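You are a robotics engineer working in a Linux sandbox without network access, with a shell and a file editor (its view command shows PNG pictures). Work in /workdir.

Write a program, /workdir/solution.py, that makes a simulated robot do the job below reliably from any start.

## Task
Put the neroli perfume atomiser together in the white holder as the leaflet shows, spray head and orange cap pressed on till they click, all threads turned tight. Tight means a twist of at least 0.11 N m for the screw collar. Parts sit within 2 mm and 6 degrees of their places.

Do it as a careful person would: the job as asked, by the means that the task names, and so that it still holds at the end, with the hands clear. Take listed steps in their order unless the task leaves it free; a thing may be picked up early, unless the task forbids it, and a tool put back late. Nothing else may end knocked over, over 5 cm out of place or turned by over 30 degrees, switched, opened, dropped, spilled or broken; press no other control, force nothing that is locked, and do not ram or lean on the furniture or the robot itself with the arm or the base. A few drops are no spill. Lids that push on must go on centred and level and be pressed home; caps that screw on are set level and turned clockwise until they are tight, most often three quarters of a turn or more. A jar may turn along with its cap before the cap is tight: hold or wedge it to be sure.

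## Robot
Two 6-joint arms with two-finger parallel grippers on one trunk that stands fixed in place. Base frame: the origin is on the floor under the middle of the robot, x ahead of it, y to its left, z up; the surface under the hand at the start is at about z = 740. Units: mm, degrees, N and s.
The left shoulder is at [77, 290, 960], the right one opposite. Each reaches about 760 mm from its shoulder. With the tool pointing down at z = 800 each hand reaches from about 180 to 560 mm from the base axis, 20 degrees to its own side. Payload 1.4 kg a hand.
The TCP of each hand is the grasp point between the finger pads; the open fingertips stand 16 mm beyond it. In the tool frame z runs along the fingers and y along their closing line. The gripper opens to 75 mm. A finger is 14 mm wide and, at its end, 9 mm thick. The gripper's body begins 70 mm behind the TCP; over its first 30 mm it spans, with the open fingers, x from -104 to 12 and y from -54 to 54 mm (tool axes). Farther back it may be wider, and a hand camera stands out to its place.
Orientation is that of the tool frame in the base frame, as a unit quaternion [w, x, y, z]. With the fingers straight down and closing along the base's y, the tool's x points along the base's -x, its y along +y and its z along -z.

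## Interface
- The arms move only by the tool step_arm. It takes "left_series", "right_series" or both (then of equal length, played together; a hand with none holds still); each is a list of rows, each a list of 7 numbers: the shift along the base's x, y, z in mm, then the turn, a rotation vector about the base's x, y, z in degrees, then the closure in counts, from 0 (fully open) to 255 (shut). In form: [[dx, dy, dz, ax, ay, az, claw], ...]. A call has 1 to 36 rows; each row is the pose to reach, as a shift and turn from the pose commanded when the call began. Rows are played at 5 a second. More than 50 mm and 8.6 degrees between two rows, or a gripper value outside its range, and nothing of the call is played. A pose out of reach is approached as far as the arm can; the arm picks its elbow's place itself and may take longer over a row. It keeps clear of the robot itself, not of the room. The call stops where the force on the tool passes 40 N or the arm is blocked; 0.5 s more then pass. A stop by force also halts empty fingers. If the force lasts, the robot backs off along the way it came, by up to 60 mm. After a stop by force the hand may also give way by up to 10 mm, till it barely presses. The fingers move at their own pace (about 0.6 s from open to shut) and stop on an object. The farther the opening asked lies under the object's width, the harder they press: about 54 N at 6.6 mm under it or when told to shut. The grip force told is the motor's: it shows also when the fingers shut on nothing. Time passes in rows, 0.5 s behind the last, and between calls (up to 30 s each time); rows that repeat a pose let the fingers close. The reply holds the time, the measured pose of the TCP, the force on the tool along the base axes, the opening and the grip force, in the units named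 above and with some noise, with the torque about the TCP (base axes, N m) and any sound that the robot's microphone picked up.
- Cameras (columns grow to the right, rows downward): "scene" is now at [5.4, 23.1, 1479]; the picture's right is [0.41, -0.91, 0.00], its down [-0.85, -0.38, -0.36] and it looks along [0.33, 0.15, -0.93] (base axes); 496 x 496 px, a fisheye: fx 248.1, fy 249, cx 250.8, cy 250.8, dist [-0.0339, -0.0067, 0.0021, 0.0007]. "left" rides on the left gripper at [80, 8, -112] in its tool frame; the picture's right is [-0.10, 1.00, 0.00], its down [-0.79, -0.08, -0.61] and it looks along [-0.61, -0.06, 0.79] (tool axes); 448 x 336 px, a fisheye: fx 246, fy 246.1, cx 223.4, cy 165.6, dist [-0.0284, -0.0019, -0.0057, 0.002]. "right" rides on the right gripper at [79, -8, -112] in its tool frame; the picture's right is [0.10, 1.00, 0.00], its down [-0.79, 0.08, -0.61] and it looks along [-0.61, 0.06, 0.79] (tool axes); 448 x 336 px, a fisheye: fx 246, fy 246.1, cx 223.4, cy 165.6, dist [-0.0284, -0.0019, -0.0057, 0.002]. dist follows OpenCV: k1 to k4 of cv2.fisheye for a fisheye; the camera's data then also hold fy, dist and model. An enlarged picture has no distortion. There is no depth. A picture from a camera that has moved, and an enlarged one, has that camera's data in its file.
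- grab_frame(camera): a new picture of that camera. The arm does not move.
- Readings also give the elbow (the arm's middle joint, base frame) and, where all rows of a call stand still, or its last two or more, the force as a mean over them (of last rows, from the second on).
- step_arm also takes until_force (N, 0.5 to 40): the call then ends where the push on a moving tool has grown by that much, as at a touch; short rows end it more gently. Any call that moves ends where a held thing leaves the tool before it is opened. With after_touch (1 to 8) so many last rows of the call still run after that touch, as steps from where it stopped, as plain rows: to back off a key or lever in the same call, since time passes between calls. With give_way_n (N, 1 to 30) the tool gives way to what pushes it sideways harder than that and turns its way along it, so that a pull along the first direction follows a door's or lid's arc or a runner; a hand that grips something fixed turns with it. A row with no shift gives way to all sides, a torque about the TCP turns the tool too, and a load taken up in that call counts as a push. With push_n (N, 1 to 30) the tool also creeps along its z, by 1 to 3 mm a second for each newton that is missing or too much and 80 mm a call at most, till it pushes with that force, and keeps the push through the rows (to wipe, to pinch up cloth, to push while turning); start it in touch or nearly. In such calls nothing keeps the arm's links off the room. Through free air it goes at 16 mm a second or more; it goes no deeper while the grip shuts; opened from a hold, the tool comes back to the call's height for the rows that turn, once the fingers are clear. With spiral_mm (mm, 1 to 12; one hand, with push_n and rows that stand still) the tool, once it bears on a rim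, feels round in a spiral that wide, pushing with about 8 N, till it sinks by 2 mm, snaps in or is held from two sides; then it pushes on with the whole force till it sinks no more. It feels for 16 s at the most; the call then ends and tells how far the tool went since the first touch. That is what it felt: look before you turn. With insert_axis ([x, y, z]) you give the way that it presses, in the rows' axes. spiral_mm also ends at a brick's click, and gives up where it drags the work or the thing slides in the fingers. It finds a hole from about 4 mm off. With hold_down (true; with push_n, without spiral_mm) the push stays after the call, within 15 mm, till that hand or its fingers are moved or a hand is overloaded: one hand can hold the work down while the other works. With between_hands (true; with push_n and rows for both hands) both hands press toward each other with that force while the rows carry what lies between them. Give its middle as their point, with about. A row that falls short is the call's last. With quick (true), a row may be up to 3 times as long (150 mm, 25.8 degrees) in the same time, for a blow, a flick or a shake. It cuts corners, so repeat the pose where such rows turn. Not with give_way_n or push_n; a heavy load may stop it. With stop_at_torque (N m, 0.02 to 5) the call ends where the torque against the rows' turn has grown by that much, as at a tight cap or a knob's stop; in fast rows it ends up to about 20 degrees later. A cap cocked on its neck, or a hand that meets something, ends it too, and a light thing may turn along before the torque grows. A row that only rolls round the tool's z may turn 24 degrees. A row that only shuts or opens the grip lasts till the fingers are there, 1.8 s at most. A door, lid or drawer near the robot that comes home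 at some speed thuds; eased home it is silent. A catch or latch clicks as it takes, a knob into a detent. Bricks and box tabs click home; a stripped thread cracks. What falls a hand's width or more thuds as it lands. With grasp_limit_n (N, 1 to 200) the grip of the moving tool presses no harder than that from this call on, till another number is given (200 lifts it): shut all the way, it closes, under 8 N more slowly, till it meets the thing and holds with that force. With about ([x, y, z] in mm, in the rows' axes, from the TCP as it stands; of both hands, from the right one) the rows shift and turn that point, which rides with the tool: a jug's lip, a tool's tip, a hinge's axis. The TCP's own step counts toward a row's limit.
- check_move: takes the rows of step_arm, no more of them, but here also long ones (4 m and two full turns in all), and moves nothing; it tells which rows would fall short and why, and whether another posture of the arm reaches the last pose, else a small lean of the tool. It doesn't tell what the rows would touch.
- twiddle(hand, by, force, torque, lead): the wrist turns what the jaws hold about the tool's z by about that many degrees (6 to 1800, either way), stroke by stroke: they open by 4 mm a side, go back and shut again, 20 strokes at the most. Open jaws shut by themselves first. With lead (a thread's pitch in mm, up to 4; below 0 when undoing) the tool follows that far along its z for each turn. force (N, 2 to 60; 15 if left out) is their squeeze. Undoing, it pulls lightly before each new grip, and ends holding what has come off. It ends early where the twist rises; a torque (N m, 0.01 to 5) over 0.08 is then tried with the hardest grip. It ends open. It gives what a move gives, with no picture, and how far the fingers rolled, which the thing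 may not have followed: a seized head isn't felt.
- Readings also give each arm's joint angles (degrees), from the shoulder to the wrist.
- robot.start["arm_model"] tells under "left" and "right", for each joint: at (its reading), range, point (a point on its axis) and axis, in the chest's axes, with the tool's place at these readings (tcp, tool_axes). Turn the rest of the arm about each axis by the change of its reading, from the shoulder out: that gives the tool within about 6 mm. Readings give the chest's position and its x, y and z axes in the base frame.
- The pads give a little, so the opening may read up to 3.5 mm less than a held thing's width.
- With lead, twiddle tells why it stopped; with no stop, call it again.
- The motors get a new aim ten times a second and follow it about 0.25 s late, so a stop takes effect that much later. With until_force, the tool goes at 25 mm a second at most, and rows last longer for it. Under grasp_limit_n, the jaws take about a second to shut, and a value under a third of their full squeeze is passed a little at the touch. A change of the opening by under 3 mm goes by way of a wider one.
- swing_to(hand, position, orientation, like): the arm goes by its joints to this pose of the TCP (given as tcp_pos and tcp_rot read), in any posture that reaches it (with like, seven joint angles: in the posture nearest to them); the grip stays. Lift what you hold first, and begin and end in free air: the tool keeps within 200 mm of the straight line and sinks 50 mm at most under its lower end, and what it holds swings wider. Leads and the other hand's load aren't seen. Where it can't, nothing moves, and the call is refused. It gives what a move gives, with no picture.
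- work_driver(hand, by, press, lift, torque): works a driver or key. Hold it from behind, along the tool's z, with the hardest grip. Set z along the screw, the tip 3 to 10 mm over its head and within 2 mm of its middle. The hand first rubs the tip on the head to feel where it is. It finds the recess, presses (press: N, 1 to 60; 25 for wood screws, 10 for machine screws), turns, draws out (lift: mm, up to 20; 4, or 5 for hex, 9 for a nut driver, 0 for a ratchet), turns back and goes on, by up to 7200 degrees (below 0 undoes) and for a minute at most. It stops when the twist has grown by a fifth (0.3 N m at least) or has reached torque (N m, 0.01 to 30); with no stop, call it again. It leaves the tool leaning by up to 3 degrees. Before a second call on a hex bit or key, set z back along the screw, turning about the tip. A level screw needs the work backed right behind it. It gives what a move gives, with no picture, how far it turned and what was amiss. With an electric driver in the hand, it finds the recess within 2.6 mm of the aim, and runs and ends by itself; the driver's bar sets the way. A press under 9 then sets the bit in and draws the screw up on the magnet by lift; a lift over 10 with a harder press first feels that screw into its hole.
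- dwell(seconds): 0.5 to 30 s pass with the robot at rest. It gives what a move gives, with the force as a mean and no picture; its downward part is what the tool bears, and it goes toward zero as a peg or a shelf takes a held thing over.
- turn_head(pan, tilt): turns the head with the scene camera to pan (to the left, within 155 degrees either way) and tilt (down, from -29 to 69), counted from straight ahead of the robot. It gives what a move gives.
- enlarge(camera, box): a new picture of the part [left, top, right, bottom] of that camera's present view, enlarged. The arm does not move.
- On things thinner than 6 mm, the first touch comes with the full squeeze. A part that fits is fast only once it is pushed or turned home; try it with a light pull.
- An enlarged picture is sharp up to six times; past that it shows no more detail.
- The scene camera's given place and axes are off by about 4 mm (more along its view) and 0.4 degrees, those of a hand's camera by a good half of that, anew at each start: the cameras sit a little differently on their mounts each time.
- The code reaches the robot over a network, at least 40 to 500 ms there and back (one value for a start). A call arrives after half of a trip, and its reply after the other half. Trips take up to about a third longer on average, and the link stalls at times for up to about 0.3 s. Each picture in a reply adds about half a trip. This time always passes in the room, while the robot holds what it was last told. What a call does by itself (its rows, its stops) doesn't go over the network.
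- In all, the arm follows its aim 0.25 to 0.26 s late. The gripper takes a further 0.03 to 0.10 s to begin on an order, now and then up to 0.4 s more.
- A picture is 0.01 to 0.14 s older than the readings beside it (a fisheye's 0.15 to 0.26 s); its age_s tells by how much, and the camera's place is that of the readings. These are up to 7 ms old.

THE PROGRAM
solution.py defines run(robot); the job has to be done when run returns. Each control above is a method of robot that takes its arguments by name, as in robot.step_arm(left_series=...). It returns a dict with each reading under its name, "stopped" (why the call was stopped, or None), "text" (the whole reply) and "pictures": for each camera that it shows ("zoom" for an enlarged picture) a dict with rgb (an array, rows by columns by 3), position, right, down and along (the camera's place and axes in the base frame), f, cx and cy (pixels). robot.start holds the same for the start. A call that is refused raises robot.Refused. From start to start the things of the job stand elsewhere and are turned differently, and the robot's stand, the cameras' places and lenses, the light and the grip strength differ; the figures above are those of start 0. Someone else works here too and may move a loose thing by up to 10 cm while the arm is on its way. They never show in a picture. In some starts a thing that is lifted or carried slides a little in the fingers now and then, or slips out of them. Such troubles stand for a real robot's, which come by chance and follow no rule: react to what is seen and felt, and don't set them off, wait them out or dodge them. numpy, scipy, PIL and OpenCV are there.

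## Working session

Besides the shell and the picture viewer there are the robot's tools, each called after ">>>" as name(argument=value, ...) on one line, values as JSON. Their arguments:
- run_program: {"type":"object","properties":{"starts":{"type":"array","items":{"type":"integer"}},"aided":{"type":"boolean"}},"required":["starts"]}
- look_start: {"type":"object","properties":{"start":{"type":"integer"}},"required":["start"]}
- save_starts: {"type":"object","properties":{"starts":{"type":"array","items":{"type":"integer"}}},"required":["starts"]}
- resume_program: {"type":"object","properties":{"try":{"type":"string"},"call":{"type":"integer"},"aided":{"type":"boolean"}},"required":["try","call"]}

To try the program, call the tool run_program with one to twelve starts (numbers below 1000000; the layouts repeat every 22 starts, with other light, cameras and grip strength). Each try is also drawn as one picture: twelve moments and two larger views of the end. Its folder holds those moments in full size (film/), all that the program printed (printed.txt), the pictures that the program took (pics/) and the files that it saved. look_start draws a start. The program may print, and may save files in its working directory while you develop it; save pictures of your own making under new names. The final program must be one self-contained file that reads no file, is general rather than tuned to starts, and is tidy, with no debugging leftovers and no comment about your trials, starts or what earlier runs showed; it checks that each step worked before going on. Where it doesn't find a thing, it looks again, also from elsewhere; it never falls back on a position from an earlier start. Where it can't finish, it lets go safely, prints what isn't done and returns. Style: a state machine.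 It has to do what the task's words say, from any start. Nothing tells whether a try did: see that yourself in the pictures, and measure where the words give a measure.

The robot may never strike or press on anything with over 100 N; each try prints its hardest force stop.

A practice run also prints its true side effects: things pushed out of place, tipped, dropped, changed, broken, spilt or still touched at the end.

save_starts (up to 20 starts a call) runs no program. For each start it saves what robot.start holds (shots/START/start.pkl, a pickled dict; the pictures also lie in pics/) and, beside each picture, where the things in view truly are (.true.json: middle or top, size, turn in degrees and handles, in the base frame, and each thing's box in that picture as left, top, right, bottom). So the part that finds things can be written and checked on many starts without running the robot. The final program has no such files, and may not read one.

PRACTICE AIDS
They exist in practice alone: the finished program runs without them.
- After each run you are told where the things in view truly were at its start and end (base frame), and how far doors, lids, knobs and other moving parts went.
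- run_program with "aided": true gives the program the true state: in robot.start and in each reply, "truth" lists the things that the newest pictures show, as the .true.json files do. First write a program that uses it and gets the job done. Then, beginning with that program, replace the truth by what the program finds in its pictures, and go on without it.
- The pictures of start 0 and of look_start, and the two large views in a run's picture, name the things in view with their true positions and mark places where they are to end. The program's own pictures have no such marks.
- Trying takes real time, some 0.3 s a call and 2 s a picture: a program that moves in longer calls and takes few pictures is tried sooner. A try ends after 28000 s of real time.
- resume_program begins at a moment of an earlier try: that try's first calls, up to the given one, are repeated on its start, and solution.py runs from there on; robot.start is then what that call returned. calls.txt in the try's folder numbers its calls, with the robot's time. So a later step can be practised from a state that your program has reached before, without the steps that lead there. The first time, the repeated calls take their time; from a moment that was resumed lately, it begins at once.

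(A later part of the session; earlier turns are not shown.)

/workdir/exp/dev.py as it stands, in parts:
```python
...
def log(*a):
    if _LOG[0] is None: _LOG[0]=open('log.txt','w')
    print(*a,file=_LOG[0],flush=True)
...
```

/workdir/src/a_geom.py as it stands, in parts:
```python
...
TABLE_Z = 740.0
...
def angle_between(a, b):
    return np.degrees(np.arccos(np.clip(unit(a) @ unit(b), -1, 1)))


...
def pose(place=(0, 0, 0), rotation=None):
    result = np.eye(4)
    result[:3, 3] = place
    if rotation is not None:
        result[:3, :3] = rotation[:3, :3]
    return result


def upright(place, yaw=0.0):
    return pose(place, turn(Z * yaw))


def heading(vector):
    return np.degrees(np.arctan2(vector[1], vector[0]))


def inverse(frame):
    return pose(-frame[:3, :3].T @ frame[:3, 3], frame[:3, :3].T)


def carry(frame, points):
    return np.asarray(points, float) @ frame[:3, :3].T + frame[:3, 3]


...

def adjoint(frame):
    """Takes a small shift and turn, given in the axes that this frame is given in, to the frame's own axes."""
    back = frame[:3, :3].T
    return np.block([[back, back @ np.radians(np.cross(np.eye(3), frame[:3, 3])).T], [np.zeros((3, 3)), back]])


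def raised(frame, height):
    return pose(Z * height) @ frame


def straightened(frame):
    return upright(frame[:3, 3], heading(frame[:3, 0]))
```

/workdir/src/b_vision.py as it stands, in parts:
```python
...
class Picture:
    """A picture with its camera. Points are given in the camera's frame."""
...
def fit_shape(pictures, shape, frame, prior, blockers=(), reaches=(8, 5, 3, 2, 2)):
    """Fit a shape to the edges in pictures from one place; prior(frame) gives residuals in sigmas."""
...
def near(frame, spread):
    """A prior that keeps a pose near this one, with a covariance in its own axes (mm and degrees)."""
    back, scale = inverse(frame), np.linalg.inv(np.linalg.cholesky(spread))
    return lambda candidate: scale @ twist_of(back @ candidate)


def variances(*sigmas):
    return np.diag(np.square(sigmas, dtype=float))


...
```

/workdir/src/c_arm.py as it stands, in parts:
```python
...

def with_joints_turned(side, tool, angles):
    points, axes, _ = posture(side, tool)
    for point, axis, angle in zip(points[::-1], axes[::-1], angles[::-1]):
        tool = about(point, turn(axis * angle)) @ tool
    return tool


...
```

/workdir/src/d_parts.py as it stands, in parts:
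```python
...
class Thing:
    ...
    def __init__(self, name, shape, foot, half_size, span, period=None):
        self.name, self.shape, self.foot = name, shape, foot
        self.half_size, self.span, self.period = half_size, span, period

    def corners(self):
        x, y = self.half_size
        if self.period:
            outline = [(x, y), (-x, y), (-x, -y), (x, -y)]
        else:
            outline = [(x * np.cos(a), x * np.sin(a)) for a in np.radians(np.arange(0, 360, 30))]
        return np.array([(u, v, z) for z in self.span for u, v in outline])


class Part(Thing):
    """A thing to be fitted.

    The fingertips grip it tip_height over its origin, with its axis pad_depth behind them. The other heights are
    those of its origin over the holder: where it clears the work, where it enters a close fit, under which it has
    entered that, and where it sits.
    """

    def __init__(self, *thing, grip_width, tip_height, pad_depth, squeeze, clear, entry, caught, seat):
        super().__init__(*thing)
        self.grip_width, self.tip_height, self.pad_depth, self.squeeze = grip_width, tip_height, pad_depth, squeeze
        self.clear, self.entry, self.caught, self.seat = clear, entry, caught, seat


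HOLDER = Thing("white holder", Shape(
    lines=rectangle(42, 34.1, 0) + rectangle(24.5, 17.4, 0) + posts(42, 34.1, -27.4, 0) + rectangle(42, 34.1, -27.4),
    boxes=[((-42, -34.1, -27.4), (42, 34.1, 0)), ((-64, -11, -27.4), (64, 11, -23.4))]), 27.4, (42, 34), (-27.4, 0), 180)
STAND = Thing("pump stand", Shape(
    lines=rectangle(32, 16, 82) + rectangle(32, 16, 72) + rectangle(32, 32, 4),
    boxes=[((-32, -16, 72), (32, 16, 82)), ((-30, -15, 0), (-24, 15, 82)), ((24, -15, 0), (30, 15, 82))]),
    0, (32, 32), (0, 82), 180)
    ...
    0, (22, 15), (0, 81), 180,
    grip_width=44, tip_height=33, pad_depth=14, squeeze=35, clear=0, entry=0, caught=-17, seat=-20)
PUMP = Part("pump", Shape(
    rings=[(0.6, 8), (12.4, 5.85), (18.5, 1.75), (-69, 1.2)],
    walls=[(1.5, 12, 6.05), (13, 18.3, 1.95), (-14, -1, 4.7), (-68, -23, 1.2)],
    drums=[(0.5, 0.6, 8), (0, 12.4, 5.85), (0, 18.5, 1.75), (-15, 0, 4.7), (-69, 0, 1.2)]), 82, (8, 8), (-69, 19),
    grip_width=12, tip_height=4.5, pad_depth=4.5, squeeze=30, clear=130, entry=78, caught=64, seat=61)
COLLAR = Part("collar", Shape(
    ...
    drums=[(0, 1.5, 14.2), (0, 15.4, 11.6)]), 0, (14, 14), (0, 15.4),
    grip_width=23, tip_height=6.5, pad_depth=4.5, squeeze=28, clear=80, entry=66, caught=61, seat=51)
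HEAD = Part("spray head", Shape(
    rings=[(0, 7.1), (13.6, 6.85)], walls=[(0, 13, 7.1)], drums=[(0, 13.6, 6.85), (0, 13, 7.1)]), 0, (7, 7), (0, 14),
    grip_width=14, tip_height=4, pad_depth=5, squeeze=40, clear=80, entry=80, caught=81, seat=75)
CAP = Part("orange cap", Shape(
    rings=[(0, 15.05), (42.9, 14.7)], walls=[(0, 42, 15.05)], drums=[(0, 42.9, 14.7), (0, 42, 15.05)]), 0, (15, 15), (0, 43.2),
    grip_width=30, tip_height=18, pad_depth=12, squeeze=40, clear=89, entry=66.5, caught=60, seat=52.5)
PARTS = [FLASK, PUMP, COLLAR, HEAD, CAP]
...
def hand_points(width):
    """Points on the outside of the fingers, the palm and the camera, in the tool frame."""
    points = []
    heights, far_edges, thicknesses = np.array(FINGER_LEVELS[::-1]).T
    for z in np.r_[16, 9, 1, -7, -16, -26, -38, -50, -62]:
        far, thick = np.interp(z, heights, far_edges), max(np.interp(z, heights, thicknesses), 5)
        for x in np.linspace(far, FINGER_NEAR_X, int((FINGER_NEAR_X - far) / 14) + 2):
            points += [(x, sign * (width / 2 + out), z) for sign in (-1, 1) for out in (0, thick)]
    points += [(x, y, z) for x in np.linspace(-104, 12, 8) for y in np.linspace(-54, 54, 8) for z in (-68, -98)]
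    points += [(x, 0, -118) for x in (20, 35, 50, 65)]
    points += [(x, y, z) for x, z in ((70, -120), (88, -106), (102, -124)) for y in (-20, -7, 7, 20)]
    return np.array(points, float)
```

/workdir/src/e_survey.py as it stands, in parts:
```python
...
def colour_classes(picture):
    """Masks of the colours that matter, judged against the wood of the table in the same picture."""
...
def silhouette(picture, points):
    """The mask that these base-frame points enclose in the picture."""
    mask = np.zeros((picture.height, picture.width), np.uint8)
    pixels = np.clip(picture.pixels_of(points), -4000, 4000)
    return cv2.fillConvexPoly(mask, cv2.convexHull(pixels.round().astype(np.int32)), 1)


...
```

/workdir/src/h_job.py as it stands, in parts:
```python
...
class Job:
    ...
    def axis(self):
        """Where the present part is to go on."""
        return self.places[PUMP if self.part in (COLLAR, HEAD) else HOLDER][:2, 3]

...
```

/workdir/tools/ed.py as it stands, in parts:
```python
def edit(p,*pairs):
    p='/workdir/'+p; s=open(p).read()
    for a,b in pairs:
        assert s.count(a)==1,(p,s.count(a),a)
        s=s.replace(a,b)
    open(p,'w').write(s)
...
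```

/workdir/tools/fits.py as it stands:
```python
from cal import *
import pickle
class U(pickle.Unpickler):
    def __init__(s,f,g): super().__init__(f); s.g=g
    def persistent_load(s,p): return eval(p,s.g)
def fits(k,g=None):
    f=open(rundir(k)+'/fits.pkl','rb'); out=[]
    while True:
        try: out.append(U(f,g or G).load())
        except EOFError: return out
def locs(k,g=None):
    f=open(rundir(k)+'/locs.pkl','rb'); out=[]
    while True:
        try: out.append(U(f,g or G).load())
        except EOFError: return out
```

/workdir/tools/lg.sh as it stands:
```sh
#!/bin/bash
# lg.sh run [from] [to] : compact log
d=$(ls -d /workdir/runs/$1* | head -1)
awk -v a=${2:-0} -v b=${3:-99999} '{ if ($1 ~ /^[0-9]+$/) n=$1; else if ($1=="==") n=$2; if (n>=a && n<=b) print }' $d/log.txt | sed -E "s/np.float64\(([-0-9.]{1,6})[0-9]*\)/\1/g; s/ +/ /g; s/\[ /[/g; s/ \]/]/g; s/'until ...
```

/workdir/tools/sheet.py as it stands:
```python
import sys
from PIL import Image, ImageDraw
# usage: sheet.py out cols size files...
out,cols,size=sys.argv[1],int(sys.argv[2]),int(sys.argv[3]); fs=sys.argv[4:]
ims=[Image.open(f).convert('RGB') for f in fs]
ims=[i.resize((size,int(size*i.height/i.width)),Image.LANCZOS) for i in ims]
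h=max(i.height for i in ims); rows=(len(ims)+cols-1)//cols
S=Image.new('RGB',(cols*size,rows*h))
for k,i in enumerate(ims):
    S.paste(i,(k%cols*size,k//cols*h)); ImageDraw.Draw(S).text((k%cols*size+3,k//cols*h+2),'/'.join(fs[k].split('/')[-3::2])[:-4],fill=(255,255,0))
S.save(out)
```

View /tmp/a.png

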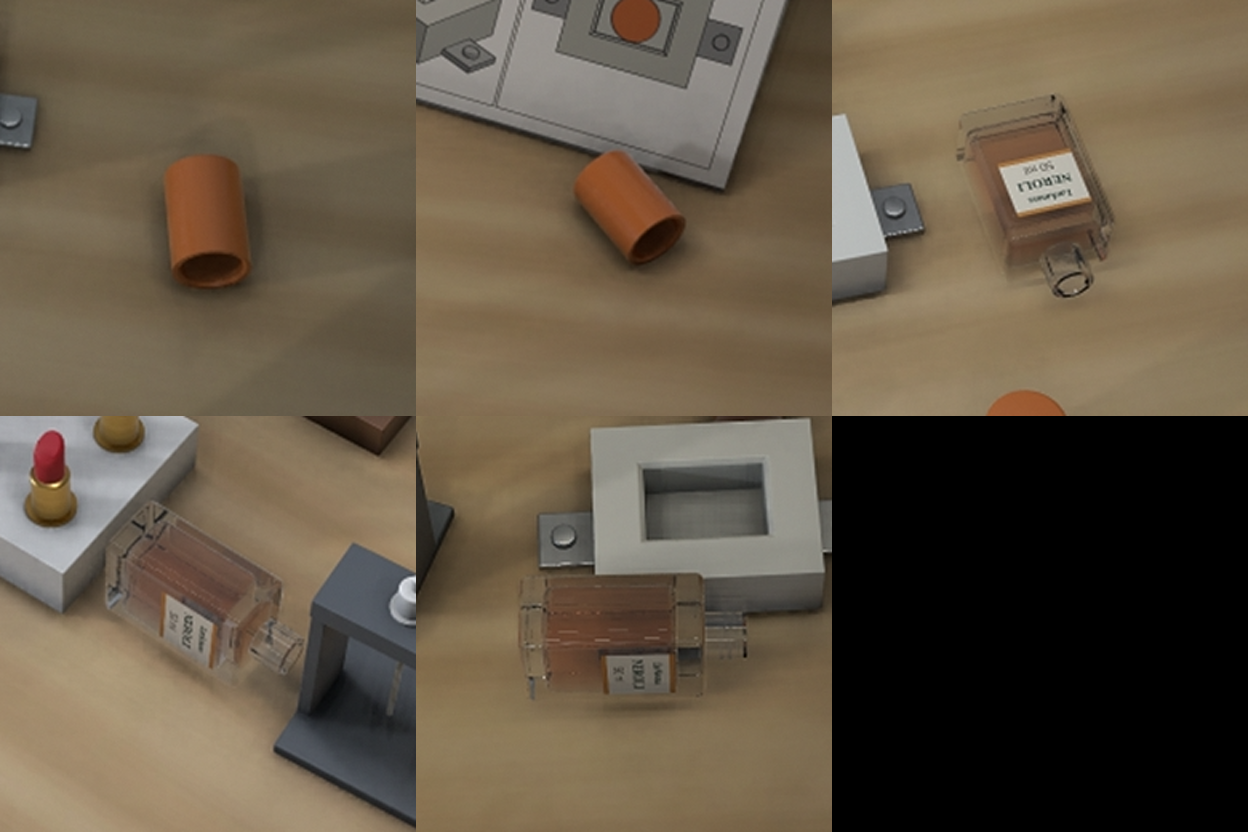

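```bash
cd /workdir; for s in 0 1 7 8 10 11 13 14; do echo "--- $s"; tools/lg.sh 015_start$s | grep -E "^(plan|stroke|pressed|placed|inserted|NOT)" | sed -E 's/\[[0-9.]+, [-0-9.]+, ([0-9.]+)\]/\1/; s/inserted ([0-9.]+) \[([^ ]+) ([^ ]+) ([^ ]+) .*/in(\1,\4)/' | tr '\n' ';' | sed 's/;plan/\n  plan/g; s/;stroke /;/g' ; echo; done
```

```text
--- 0
plan 3.80 left 35 320.37 360.09;in(1.99,-19.4);placed flask -19.89
  plan 2.87 left 22 347.99 330.09;in(3.07,60.);placed pump 61.62
  plan 2.90 left 29 335.99 330.09;in(0.17,60.9);strokes 15 41.49 -108.50;0.05 56.51 147.0 831.0;0.07 55.22 -2.0 830.0;0.03 54.14 -152.0 829.0;-0.02 52.67 58.0 828.0;0.04 51.46 -92.0 826.0;0.23 50.86 -125.0 826.0;placed collar 51.11
  plan 2.39 right 29 1.93e-06 402.09;in(0.01,79.8);pressed 11 True;placed spray head 74.24
  plan 2.56 right 29 11.99 402.09;in(1.04,58.1);pressed 15 True;placed orange cap 51.77;
--- 1
plan 1.95 left 22 341.73 359.90;in(1.35,-20.1);placed flask -18.71
  plan 3.45 left 35 336.00 329.90;in(3.18,60.8);placed pump 61.91
  plan 1.68 left 22 299.99 329.90;in(0.16,56.7);strokes 15 41.63 -108.36;0.03 56.05 169.0 831.0;0.02 54.93 21.0 830.0;0.04 53.51 -125.0 829.0;0.03 52.47 85.0 828.0;0.01 51.25 -63.0 826.0;0.22 50.87 -102.0 826.0;placed collar 50.93
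  plan 2.25 left 29 335.99 329.90;in(0.41,78.8);pressed 11 True;placed spray head 74.78
  plan 3.72 right 35 59.99 401.90;in(1.85,65.8);in(1.00,53.7);pressed 11 True;placed orange cap 52.71;
--- 7
plan 4.30 right 15 274.56 314.94;in(0.76,-20.1);placed flask -19.87
  plan 2.06 right 22 11.99 356.94;in(2.35,59.8);placed pump 61.33
  plan 1.37 right 15 12.00 356.94;in(0.30,57.);strokes 8 73.11 -76.88;0.03 56.27 -17.0 831.0;0.05 54.97 -166.0 830.0;0.03 53.80 46.0 829.0;0.04 52.55 -102.0 828.0;-0.02 51.40 109.0 826.0;0.23 50.84 80.0 826.0;placed collar 51.11
  plan 1.62 right 15 300.00 356.94;in(0.80,78.6);pressed 15 True;placed spray head 75.07
  plan 1.40 right 15 323.99 356.94;
--- 8
plan 3.05 right 15 317.04 314.91;in(0.78,-19.7);placed flask -19.81
  plan 2.24 right 22 23.99 356.91;in(1.71,59.5);placed pump 60.64
  plan 3.96 right 35 311.99 356.91;in(0.12,57.3);strokes 8 71.41 -78.58;0.02 56.45 -30.0 831.0;0.06 54.99 -180.0 830.0;0.05 53.77 30.0 829.0;0.02 52.76 -119.0 828.0;0.03 51.50 91.0 826.0;0.28 51.46 49.0 826.0;placed collar 50.68
  plan 2.86 right 29 336.00 356.91;in(0.34,78.6);pressed 11 True;placed spray head 75.47
  plan 17.66 right 22 323.99 356.91;in(1.57,52.9);pressed 11 True;placed orange cap 52.67;
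--- 10
plan 2.57 right 15 336.27 315.35;in(0.95,-19.7);placed flask -20.18
  plan 1.63 right 22 1.36e-05 357.35;in(2.21,59.5);placed pump 61.01
  plan 13.19 right 8 311.99 357.35;in(0.67,57.1);strokes 8 72.46 -77.53;0.03 56.66 -79.0 831.0;0.02 55.12 132.0 830.0;0.03 53.78 -17.0 829.0;0.04 52.57 -166.0 828.0;0.02 51.55 46.0 826.0;0.25 51.24 14.0 826.0;placed collar 51.07
  plan 1.36 right 15 11.99 357.35;in(1.29,80.);pressed 11 True;placed spray head 76.08
  plan 3.66 right 35 312.00 357.35;
--- 11
plan 5.67 left 40 311.27 360.13;in(1.67,-19.3);placed flask -19.57
  plan 2.16 left 22 335.99 330.13;in(0.36,62.8);placed pump 62.96
  plan 1.94 left 22 312.00 330.13;in(1.12,57.2);strokes 15 41.29 -108.70;0.02 56.24 -97.0 831.0;0.04 55.20 115.0 830.0;0.05 54.14 -34.0 829.0;0.01 52.67 177.0 828.0;0.0 51.47 28.0 826.0;0.3 50.87 -9.0 826.0;placed collar 50.89
  plan 3.14 left 29 347.99 330.13;in(1.67,80.2);pressed 11 True;placed spray head 74.91
  plan 3.99 left 29 335.99 330.13
  plan 5.70 left 40 288.00 294.13;in(2.12,66.6);in(2.21,66.9);in(1.12,54.);pressed 11 True;placed orange cap 52.94;
--- 13
plan 1.92 right 15 348.44 315.03;in(1.08,-20.);placed flask -18.50
  plan 2.60 right 29 348.00 357.03;in(2.27,60.1);placed pump 61.25
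  plan 1.55 right 22 23.99 357.03;in(0.85,57.1);strokes 8 72.63 -77.36;0.02 56.42 -15.0 831.0;0.05 55.44 -164.0 830.0;0.0 53.88 47.0 829.0;0.03 52.63 -102.0 828.0;0.01 51.31 109.0 826.0;0.27 50.94 73.0 826.0;placed collar 50.33
  plan 1.45 right 15 11.99 357.03;in(1.44,79.4);pressed 11 True;placed spray head 75.27
  plan 3.05 right 29 311.99 357.03;in(1.46,53.3);pressed 11 True;placed orange cap 51.06;
--- 14
plan 4.32 right 15 311.90 315.06
  plan 6.98 right 22 42.01 45.06;in(0.37,-18.8);placed flask -19.33
  plan 1.87 right 22 12.00 357.06
  plan 2.94 right 22 47.99 333.06;in(3.10,59.1);placed pump 60.56
  plan 1.40 right 15 336.00 357.06;in(1.48,57.1);strokes 8 77.73 -72.26;0.05 56.51 -21.0 831.0;0.04 54.88 -171.0 830.0;0.04 53.52 40.0 829.0;0.03 52.61 -108.0 828.0;0.05 51.21 103.0 826.0;0.21 51.41 71.0 826.0;placed collar 51.26;
```

```bash
cd /workdir; for s in 0 1 7 8 10 11 13 14; do echo -n "$s: "; tools/lg.sh 015_start$s | awk '/== .* screw/{f=1} /== .* release/{f=0} f' | grep -E " g(1[5-9]|[2-9][0-9])\.|^stroke " | grep -v grasp_limit | sed -E 's/.*T\[[^,]+, [^,]+, ([^]]+)\].*/\1/; s/^stroke .*/|/' | tr '\n' ' '; echo; done
```

```text
0: 0.05 -0.01 | 0.07 0.03 | 0.03 0.06 | -0.02 -0.04 | 0.04 0.02 0.05 0.06 0.04 0.03 0.06 0.04 0.01 | 0.01 0.01 0.09 0.11 0.13 0.14 0.16 0.23 0.07 | 
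1: 0.03 -0.03 | 0.02 -0.01 | 0.04 -0.01 | 0.03 -0.02 | 0.04 0.03 0.05 0.04 0.02 0.04 0.01 0.04 0.01 0.0 0.02 0.04 0.01 0.02 | -0.03 0.02 0.03 0.06 0.08 0.13 0.17 0.16 0.18 0.22 0.01 | 
7: 0.03 -0.05 | 0.05 0.02 | 0.03 0.01 | 0.04 0.0 | 0.05 0.05 0.04 0.02 0.02 0.05 0.04 0.04 0.03 -0.01 -0.02 0.01 | -0.03 0.04 0.06 0.06 0.09 0.1 0.14 0.2 0.23 0.01 | 
8: 0.02 -0.01 | 0.06 0.04 | 0.05 0.01 | 0.02 0.04 | 0.02 0.04 0.06 0.02 0.0 0.03 -0.08 | -0.06 0.02 0.04 0.03 0.06 0.14 0.15 0.18 0.2 0.28 0.04 | 
10: 0.03 0.05 | 0.02 0.03 | 0.03 0.03 | 0.04 0.0 | 0.04 0.0 0.05 0.02 0.03 0.05 0.05 0.02 0.02 0.02 0.0 | 0.03 0.02 0.06 0.09 0.0 0.14 0.15 0.2 0.13 0.2 0.25 0.02 | 
11: 0.02 -0.01 | 0.04 -0.02 | 0.05 0.0 | 0.01 -0.01 | 0.02 -0.03 0.03 0.06 0.01 0.03 0.03 0.0 -0.01 | 0.01 0.03 0.01 0.05 0.11 0.11 0.17 0.17 0.3 0.06 | 
13: 0.02 0.02 | 0.05 0.06 | 0.0 -0.01 | 0.03 0.01 | 0.06 0.05 0.0 0.03 -0.01 0.03 0.03 0.05 0.01 0.0 | -0.03 0.0 0.04 0.09 0.08 0.05 0.14 0.16 0.2 0.19 0.27 0.03 | 
14: 0.05 0.02 | 0.04 0.07 | 0.04 0.01 | 0.03 0.0 | 0.03 0.03 0.03 0.03 0.03 0.07 0.01 0.07 0.05 0.0 | 0.01 0.05 0.04 0.07 0.1 0.12 0.2 0.21 0.0 | 
```

```bash
cd /workdir; ls start0/pics shots | head -30; ls runs; ls runs/00[1-5]*/pics | head -80 | tr '\n' ' '
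```

```text
shots:
0
1
10
11
12
13
14
15
16
17
18
19
2
3
4
5
6
7
8
9

start0/pics:
000_left.json
000_left.png
000_right.json
000_right.png
000_scene.json
000_scene.png
002_start1
003_start0
004_start3
005_start3
006_start0
006_start1
006_start10
006_start2
006_start4
006_start5
006_start6
006_start7
006_start8
006_start9
007_start0
008_start18
009_start3
010_start3
011_start3
012_start3
013_start0
013_start6
014_start0
014_start1
014_start10
014_start12
014_start4
014_start5
014_start6
014_start7
015_start0
015_start1
015_start10
015_start11
015_start13
015_start14
015_start2
015_start7
015_start8
015_start9
runs/002_start1/pics: 000_left.json 000_left.png 000_right.json 000_right.png 000_scene.json 000_scene.png  runs/003_start0/pics: 000_left.json 000_left.png 000_right.json 000_right.png 000_scene.json 000_scene.png 004_scene.json 004_scene.png 005_zoom.json 005_zoom.png 006_zoom.json 006_zoom.png 007_zoom.json 007_zoom.png 008_zoom.json 008_zoom.png 009_zoom.json 009_zoom.png  runs/004_start3/pics: 000_left.json 000_left.png 000_right.json 000_right.png 000_scene.json 000_scene.png 005_zoom.json 005_zoom.png 007_scene.json 007_scene.png 008_zoom.json 008_zoom.png 010_zoom.json 010_zoom.png  runs/005_start3/pics: 000_left.json 000_left.png 000_right.json 000_right.png 000_scene.json 000_scene.png 004_zoom.json 004_zoom.png 094_right.json 094_right.png 095_zoom.json 095_zoom.png 101_right.json 101_right.png 102_zoom.json 102_zoom.png 108_right.json 108_right.png 109_zoom.json 109_zoom.png 114_right.json 114_right.png 116_zoom.json 116_zoom.png 122_right.json 122_right.png 123_zoom.json 123_zoom.png 129_right.json 129_right.png 130_zoom.json 130_zoom.png 136_right.json 136_right.png 137_zoom.json 
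```

```bash
cd /workdir; tools/py tools/sheet.py /tmp/a.png 3 496 runs/003_start0/pics/00[5-9]_zoom.png runs/004_start3/pics/008_zoom.png
```

```text
(no output)
```

View /tmp/a.png

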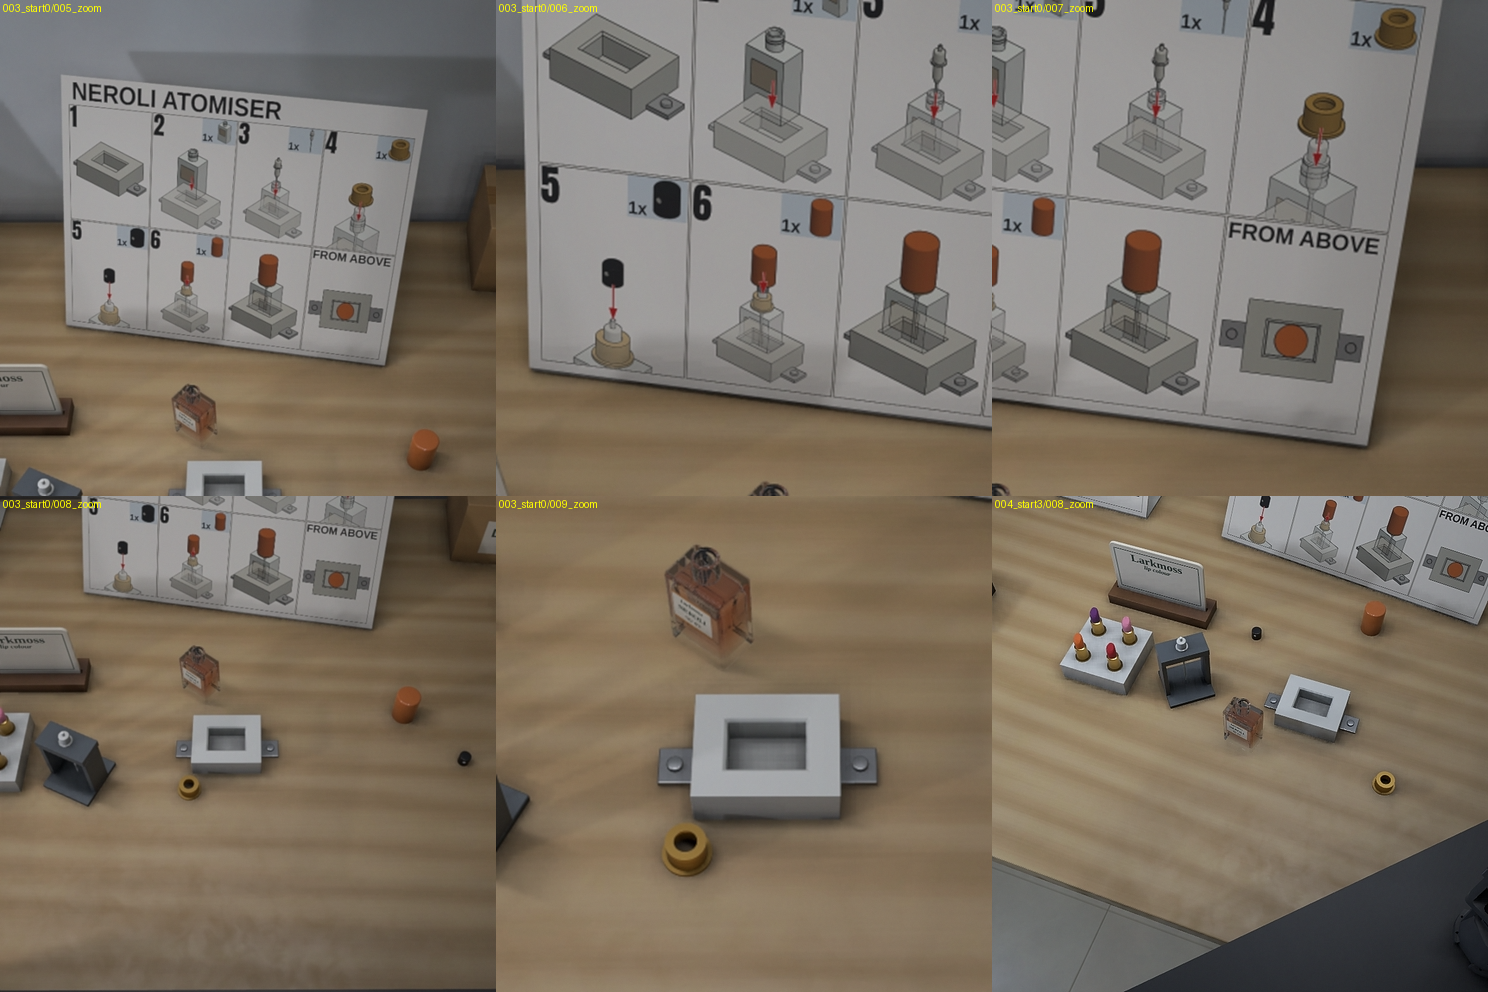

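View /workdir/start0/pics/000_scene.png

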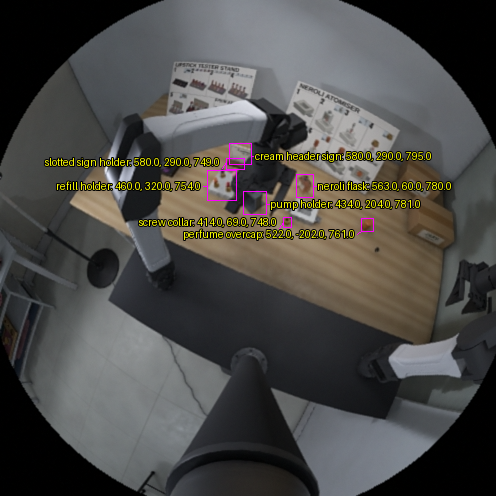

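```bash
cd /workdir; cp -r src /workdir/tools/src_015; cat tools/ed.py; cat tools/dev.sh; cat tools/cal.py | head -20
cat > /tmp/e.py <<'EOF'
from ed import *
edit('src/a_geom.py',
('''



def adjoint''','''

def adjoint'''),
('''def straightened(frame):
    return upright(frame[:3, 3], heading(frame[:3, 0]))
''','''def tilt_of(frame):
    return angle_between(frame[:3, 2], Z)


def stands(frame):
    return tilt_of(frame) < 20


def lies(frame):
    return 20 <= tilt_of(frame) <= 160


def facing(frame):
    """The heading of a lying thing's axis, or else of its long side."""
    return heading(frame[:3, 2 if lies(frame) else 0])


'''))
edit('src/c_arm.py',('''



def with_joints''','''

def with_joints'''))
edit('src/d_parts.py',
('''        self.half_size, self.span, self.period = half_size, span, period
''','''        self.half_size, self.span, self.period = half_size, span, period
        self.middle = Z * np.mean(span)
'''),
('''        return np.array([(u, v, z) for z in self.span for u, v in outline])
''','''        return np.array([(u, v, z) for z in self.span for u, v in outline])

    def levels(self, place):
        """The heights of its lowest and its highest point."""
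        heights = carry(place, self.corners())[:, 2]
        return heights.min(), heights.max()

    def resting(self, rotation, spot, level=TABLE_Z):
        """Its pose, turned like this, with its middle over the spot and its lowest point on that level."""
        place = pose(np.r_[spot[:2], 0] - rotation @ self.middle, rotation)
        return raised(place, level - self.levels(place)[0])
'''),
('''    The fingertips grip it tip_height over its origin, with its axis pad_depth behind them. The other heights are
    those of its origin over the holder: where it clears the work, where it enters a close fit, under which it has
    entered that, and where it sits.
''','''    The fingertips grip it tip_height over its origin, with its axis pad_depth behind them; when it has fallen over,
    they grip it at hold along its axis. The other heights are those of its origin over the holder: where it clears
    the work, where it enters a close fit, under which it has entered that, and where it sits.
'''),
('''grip_width, tip_height, pad_depth, squeeze, clear, entry, caught, seat):
        super().__init__(*thing)
        self.grip_width, self.tip_height, self.pad_depth, self.squeeze = grip_width, tip_height, pad_depth, squeeze
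''','''grip_width, tip_height, pad_depth, hold, squeeze, clear, entry, caught, seat):
        super().__init__(*thing)
        self.grip_width, self.tip_height, self.pad_depth = grip_width, tip_height, pad_depth
        self.hold, self.squeeze = hold, squeeze
'''),
('pad_depth=14, squeeze','pad_depth=14, hold=42, squeeze'),
('tip_height=4.5, pad_depth=4.5, squeeze','tip_height=4.5, pad_depth=4.5, hold=9, squeeze'),
('tip_height=6.5, pad_depth=4.5, squeeze','tip_height=6.5, pad_depth=4.5, hold=10, squeeze'),
('pad_depth=5, squeeze','pad_depth=5, hold=10, squeeze'),
('pad_depth=12, squeeze','pad_depth=12, hold=25, squeeze'),
('rings=[(0, 15.05), (42.9, 14.7)], walls=[(0, 42, 15.05)], drums=[(0, 42.9, 14.7), (0, 42, 15.05)]), 0, (15, 15), (0, 43.2),',
 'rings=[(0, 15.05), (0, 12.3), (42.9, 14.7)], walls=[(0, 42, 15.05)], drums=[(0, 42.9, 14.7), (0, 42, 15.05)]),\n    0, (15, 15), (0, 43.2),'),
('''    for z in np.r_[16, 9, 1, -7, -16, -26, -38, -50, -62]:
''','''    for z in np.r_[np.arange(16, -33, -4), np.arange(-35, -63, -3)]:
'''))
EOF
tools/py /tmp/e.py
cat > /tmp/a.py <<'EOF'
from fits import *
import glob,os
for k in sorted(os.listdir('runs')):
    if k[:3] not in('014','015'): continue
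    for l in locs(k):
        if l['thing'] is not HOLDER or l['worth']<0.33: continue
        P=Picture(l['pic']); place=l['place']
        logs=np.log(P.smooth+4); cl=colour_classes(P)
        outline=silhouette(P,carry(place,HOLDER.corners()))>0
        nearby=silhouette(P,carry(place,HOLDER.corners()+8*np.sign(HOLDER.corners()-HOLDER.middle)))>0
        grey=cl[HOLDER]|cl[STAND]|cl[PUMP]
        tc=inverse(P.pose); out=[]
        for sz in (3,8):
            f=fit_shape([P],HOLDER.shape,tc@place,near(tc@place,variances(30,30,sz,.4,.4,1e4)),(),(4,3,2,2)); out.append((round(f.support,2),round((P.pose@f.frame)[2,3]-767.4,1)))
        print(k,l['n'],'%.2f'%l['worth'],'inside %.2f'%((cl[HOLDER]&outline).sum()/(cl[HOLDER]&nearby).sum()),'pure %.2f'%((grey&outline).sum()/outline.sum()),out)
EOF
tools/py /tmp/a.py | sed 's/np.float64//g'
```

```text
def edit(p,*pairs):
    p='/workdir/'+p; s=open(p).read()
    for a,b in pairs:
        assert s.count(a)==1,(p,s.count(a),a)
        s=s.replace(a,b)
    open(p,'w').write(s)
def between(p,a,b,new):
    p='/workdir/'+p; s=open(p).read(); assert s.count(a)==1,(p,s.count(a),a); i=s.index(a); j=s.index(b,i) if b else len(s); open(p,'w').write(s[:i]+new+s[j:])
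#!/bin/bash
cd /workdir; tools/mk.sh src/[a-h]_*.py exp/dev.py "$@"
# joint fit of shape dimensions and per-picture poses
from ld import *; from viz import *
from scipy.optimize import least_squares
G=load('a_geom','b_vision','c_arm','d_parts','e_survey','f_hand','g_plan'); globals().update(G)
def caldims(make,d0,free,obs,iters=(3,2,2,2),verbose=True):
    """obs: list of [picture, frame, blockers, prior or None]"""
    d=np.array(d0,float)
    for reach in iters:
        data=[]
        for o in obs:
            P,fr,bl=o[:3]
            sh=make(d); eye=inverse(fr)[:3,3]; step=3*np.linalg.norm(eye)/P.focal[0]
            pts,pix,nr,num=visible_edges(P,sh,fr,bl); off,w=match_edges(P,pix,nr,num,reach)
            allp,_,alln=sh.edges(eye,step)
            J=[]
            for k in free:
                dd=d.copy(); dd[k]+=1e-4; p2,_,n2=make(dd).edges(eye,step)
                idx=[np.argmin(((allp-p)**2).sum(1)) for p in pts]
                if len(p2)!=len(allp): dd[k]-=2e-4; p2,_,n2=make(dd).edges(eye,step); J.append(-(p2[idx]-pts)/1e-4)
                else: J.append((p2[idx]-pts)/1e-4)
014_start0 12 0.84 inside 0.98 pure 0.92 [(0.84, (-0.5)), (0.84, (-0.9))]
014_start1 10 0.90 inside 0.94 pure 0.82 [(0.9, (1.2)), (0.9, (2.4))]
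014_start10 11 0.83 inside 0.99 pure 0.82 [(0.83, (-1.2)), (0.83, (-2.2))]
014_start12 10 0.90 inside 0.99 pure 0.92 [(0.89, (-2.4)), (0.9, (-6.2))]
014_start4 12 0.90 inside 0.96 pure 0.94 [(0.9, (-0.7)), (0.9, (-1.2))]
014_start5 10 0.64 inside 0.96 pure 0.92 [(0.65, (-1.5)), (0.83, (-6.0))]
014_start5 12 0.38 inside 0.80 pure 0.74 [(0.4, (-0.1)), (0.44, (4.6))]
014_start5 14 0.53 inside 0.82 pure 0.67 [(0.53, (0.2)), (0.53, (0.7))]
014_start5 18 0.34 inside 0.79 pure 0.70 [(0.31, (-0.2)), (0.31, (-1.2))]
014_start5 20 0.34 inside 0.77 pure 0.65 [(0.34, (0.3)), (0.35, (1.2))]
014_start6 10 0.80 inside 0.97 pure 0.92 [(0.75, (1.3)), (0.82, (5.8))]
014_start7 12 0.78 inside 0.98 pure 0.94 [(0.78, (-1.6)), (0.79, (-3.8))]
015_start0 10 0.83 inside 0.98 pure 0.92 [(0.83, (-0.5)), (0.83, (-1.0))]
015_start1 10 0.89 inside 0.94 pure 0.82 [(0.89, (1.1)), (0.9, (2.3))]
015_start10 11 0.83 inside 0.99 pure 0.82 [(0.83, (-1.0)), (0.83, (-2.1))]
015_start11 10 0.87 inside 0.96 pure 0.93 [(0.88, (-2.0)), (0.89, (-4.8))]
015_start13 10 0.85 inside 0.99 pure 0.91 [(0.85, (1.1)), (0.85, (2.0))]
015_start14 10 0.82 inside 0.97 pure 0.85 [(0.82, (0.5)), (0.82, (0.9))]
015_start2 10 0.86 inside 0.98 pure 0.84 [(0.85, (1.9)), (0.84, (4.7))]
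015_start7 12 0.78 inside 0.98 pure 0.93 [(0.77, (-1.6)), (0.78, (-3.7))]
015_start8 10 0.73 inside 0.98 pure 0.80 [(0.73, (-0.0)), (0.73, (-0.1))]
015_start9 10 0.55 inside 0.96 pure 0.82 [(0.55, (0.5)), (0.8, (8.9))]
015_start9 12 0.37 inside 0.71 pure 0.76 [(0.39, (1.1)), (0.39, (3.5))]
015_start9 20 0.55 inside 0.81 pure 0.70 [(0.55, (0.2)), (0.56, (0.6))]
```

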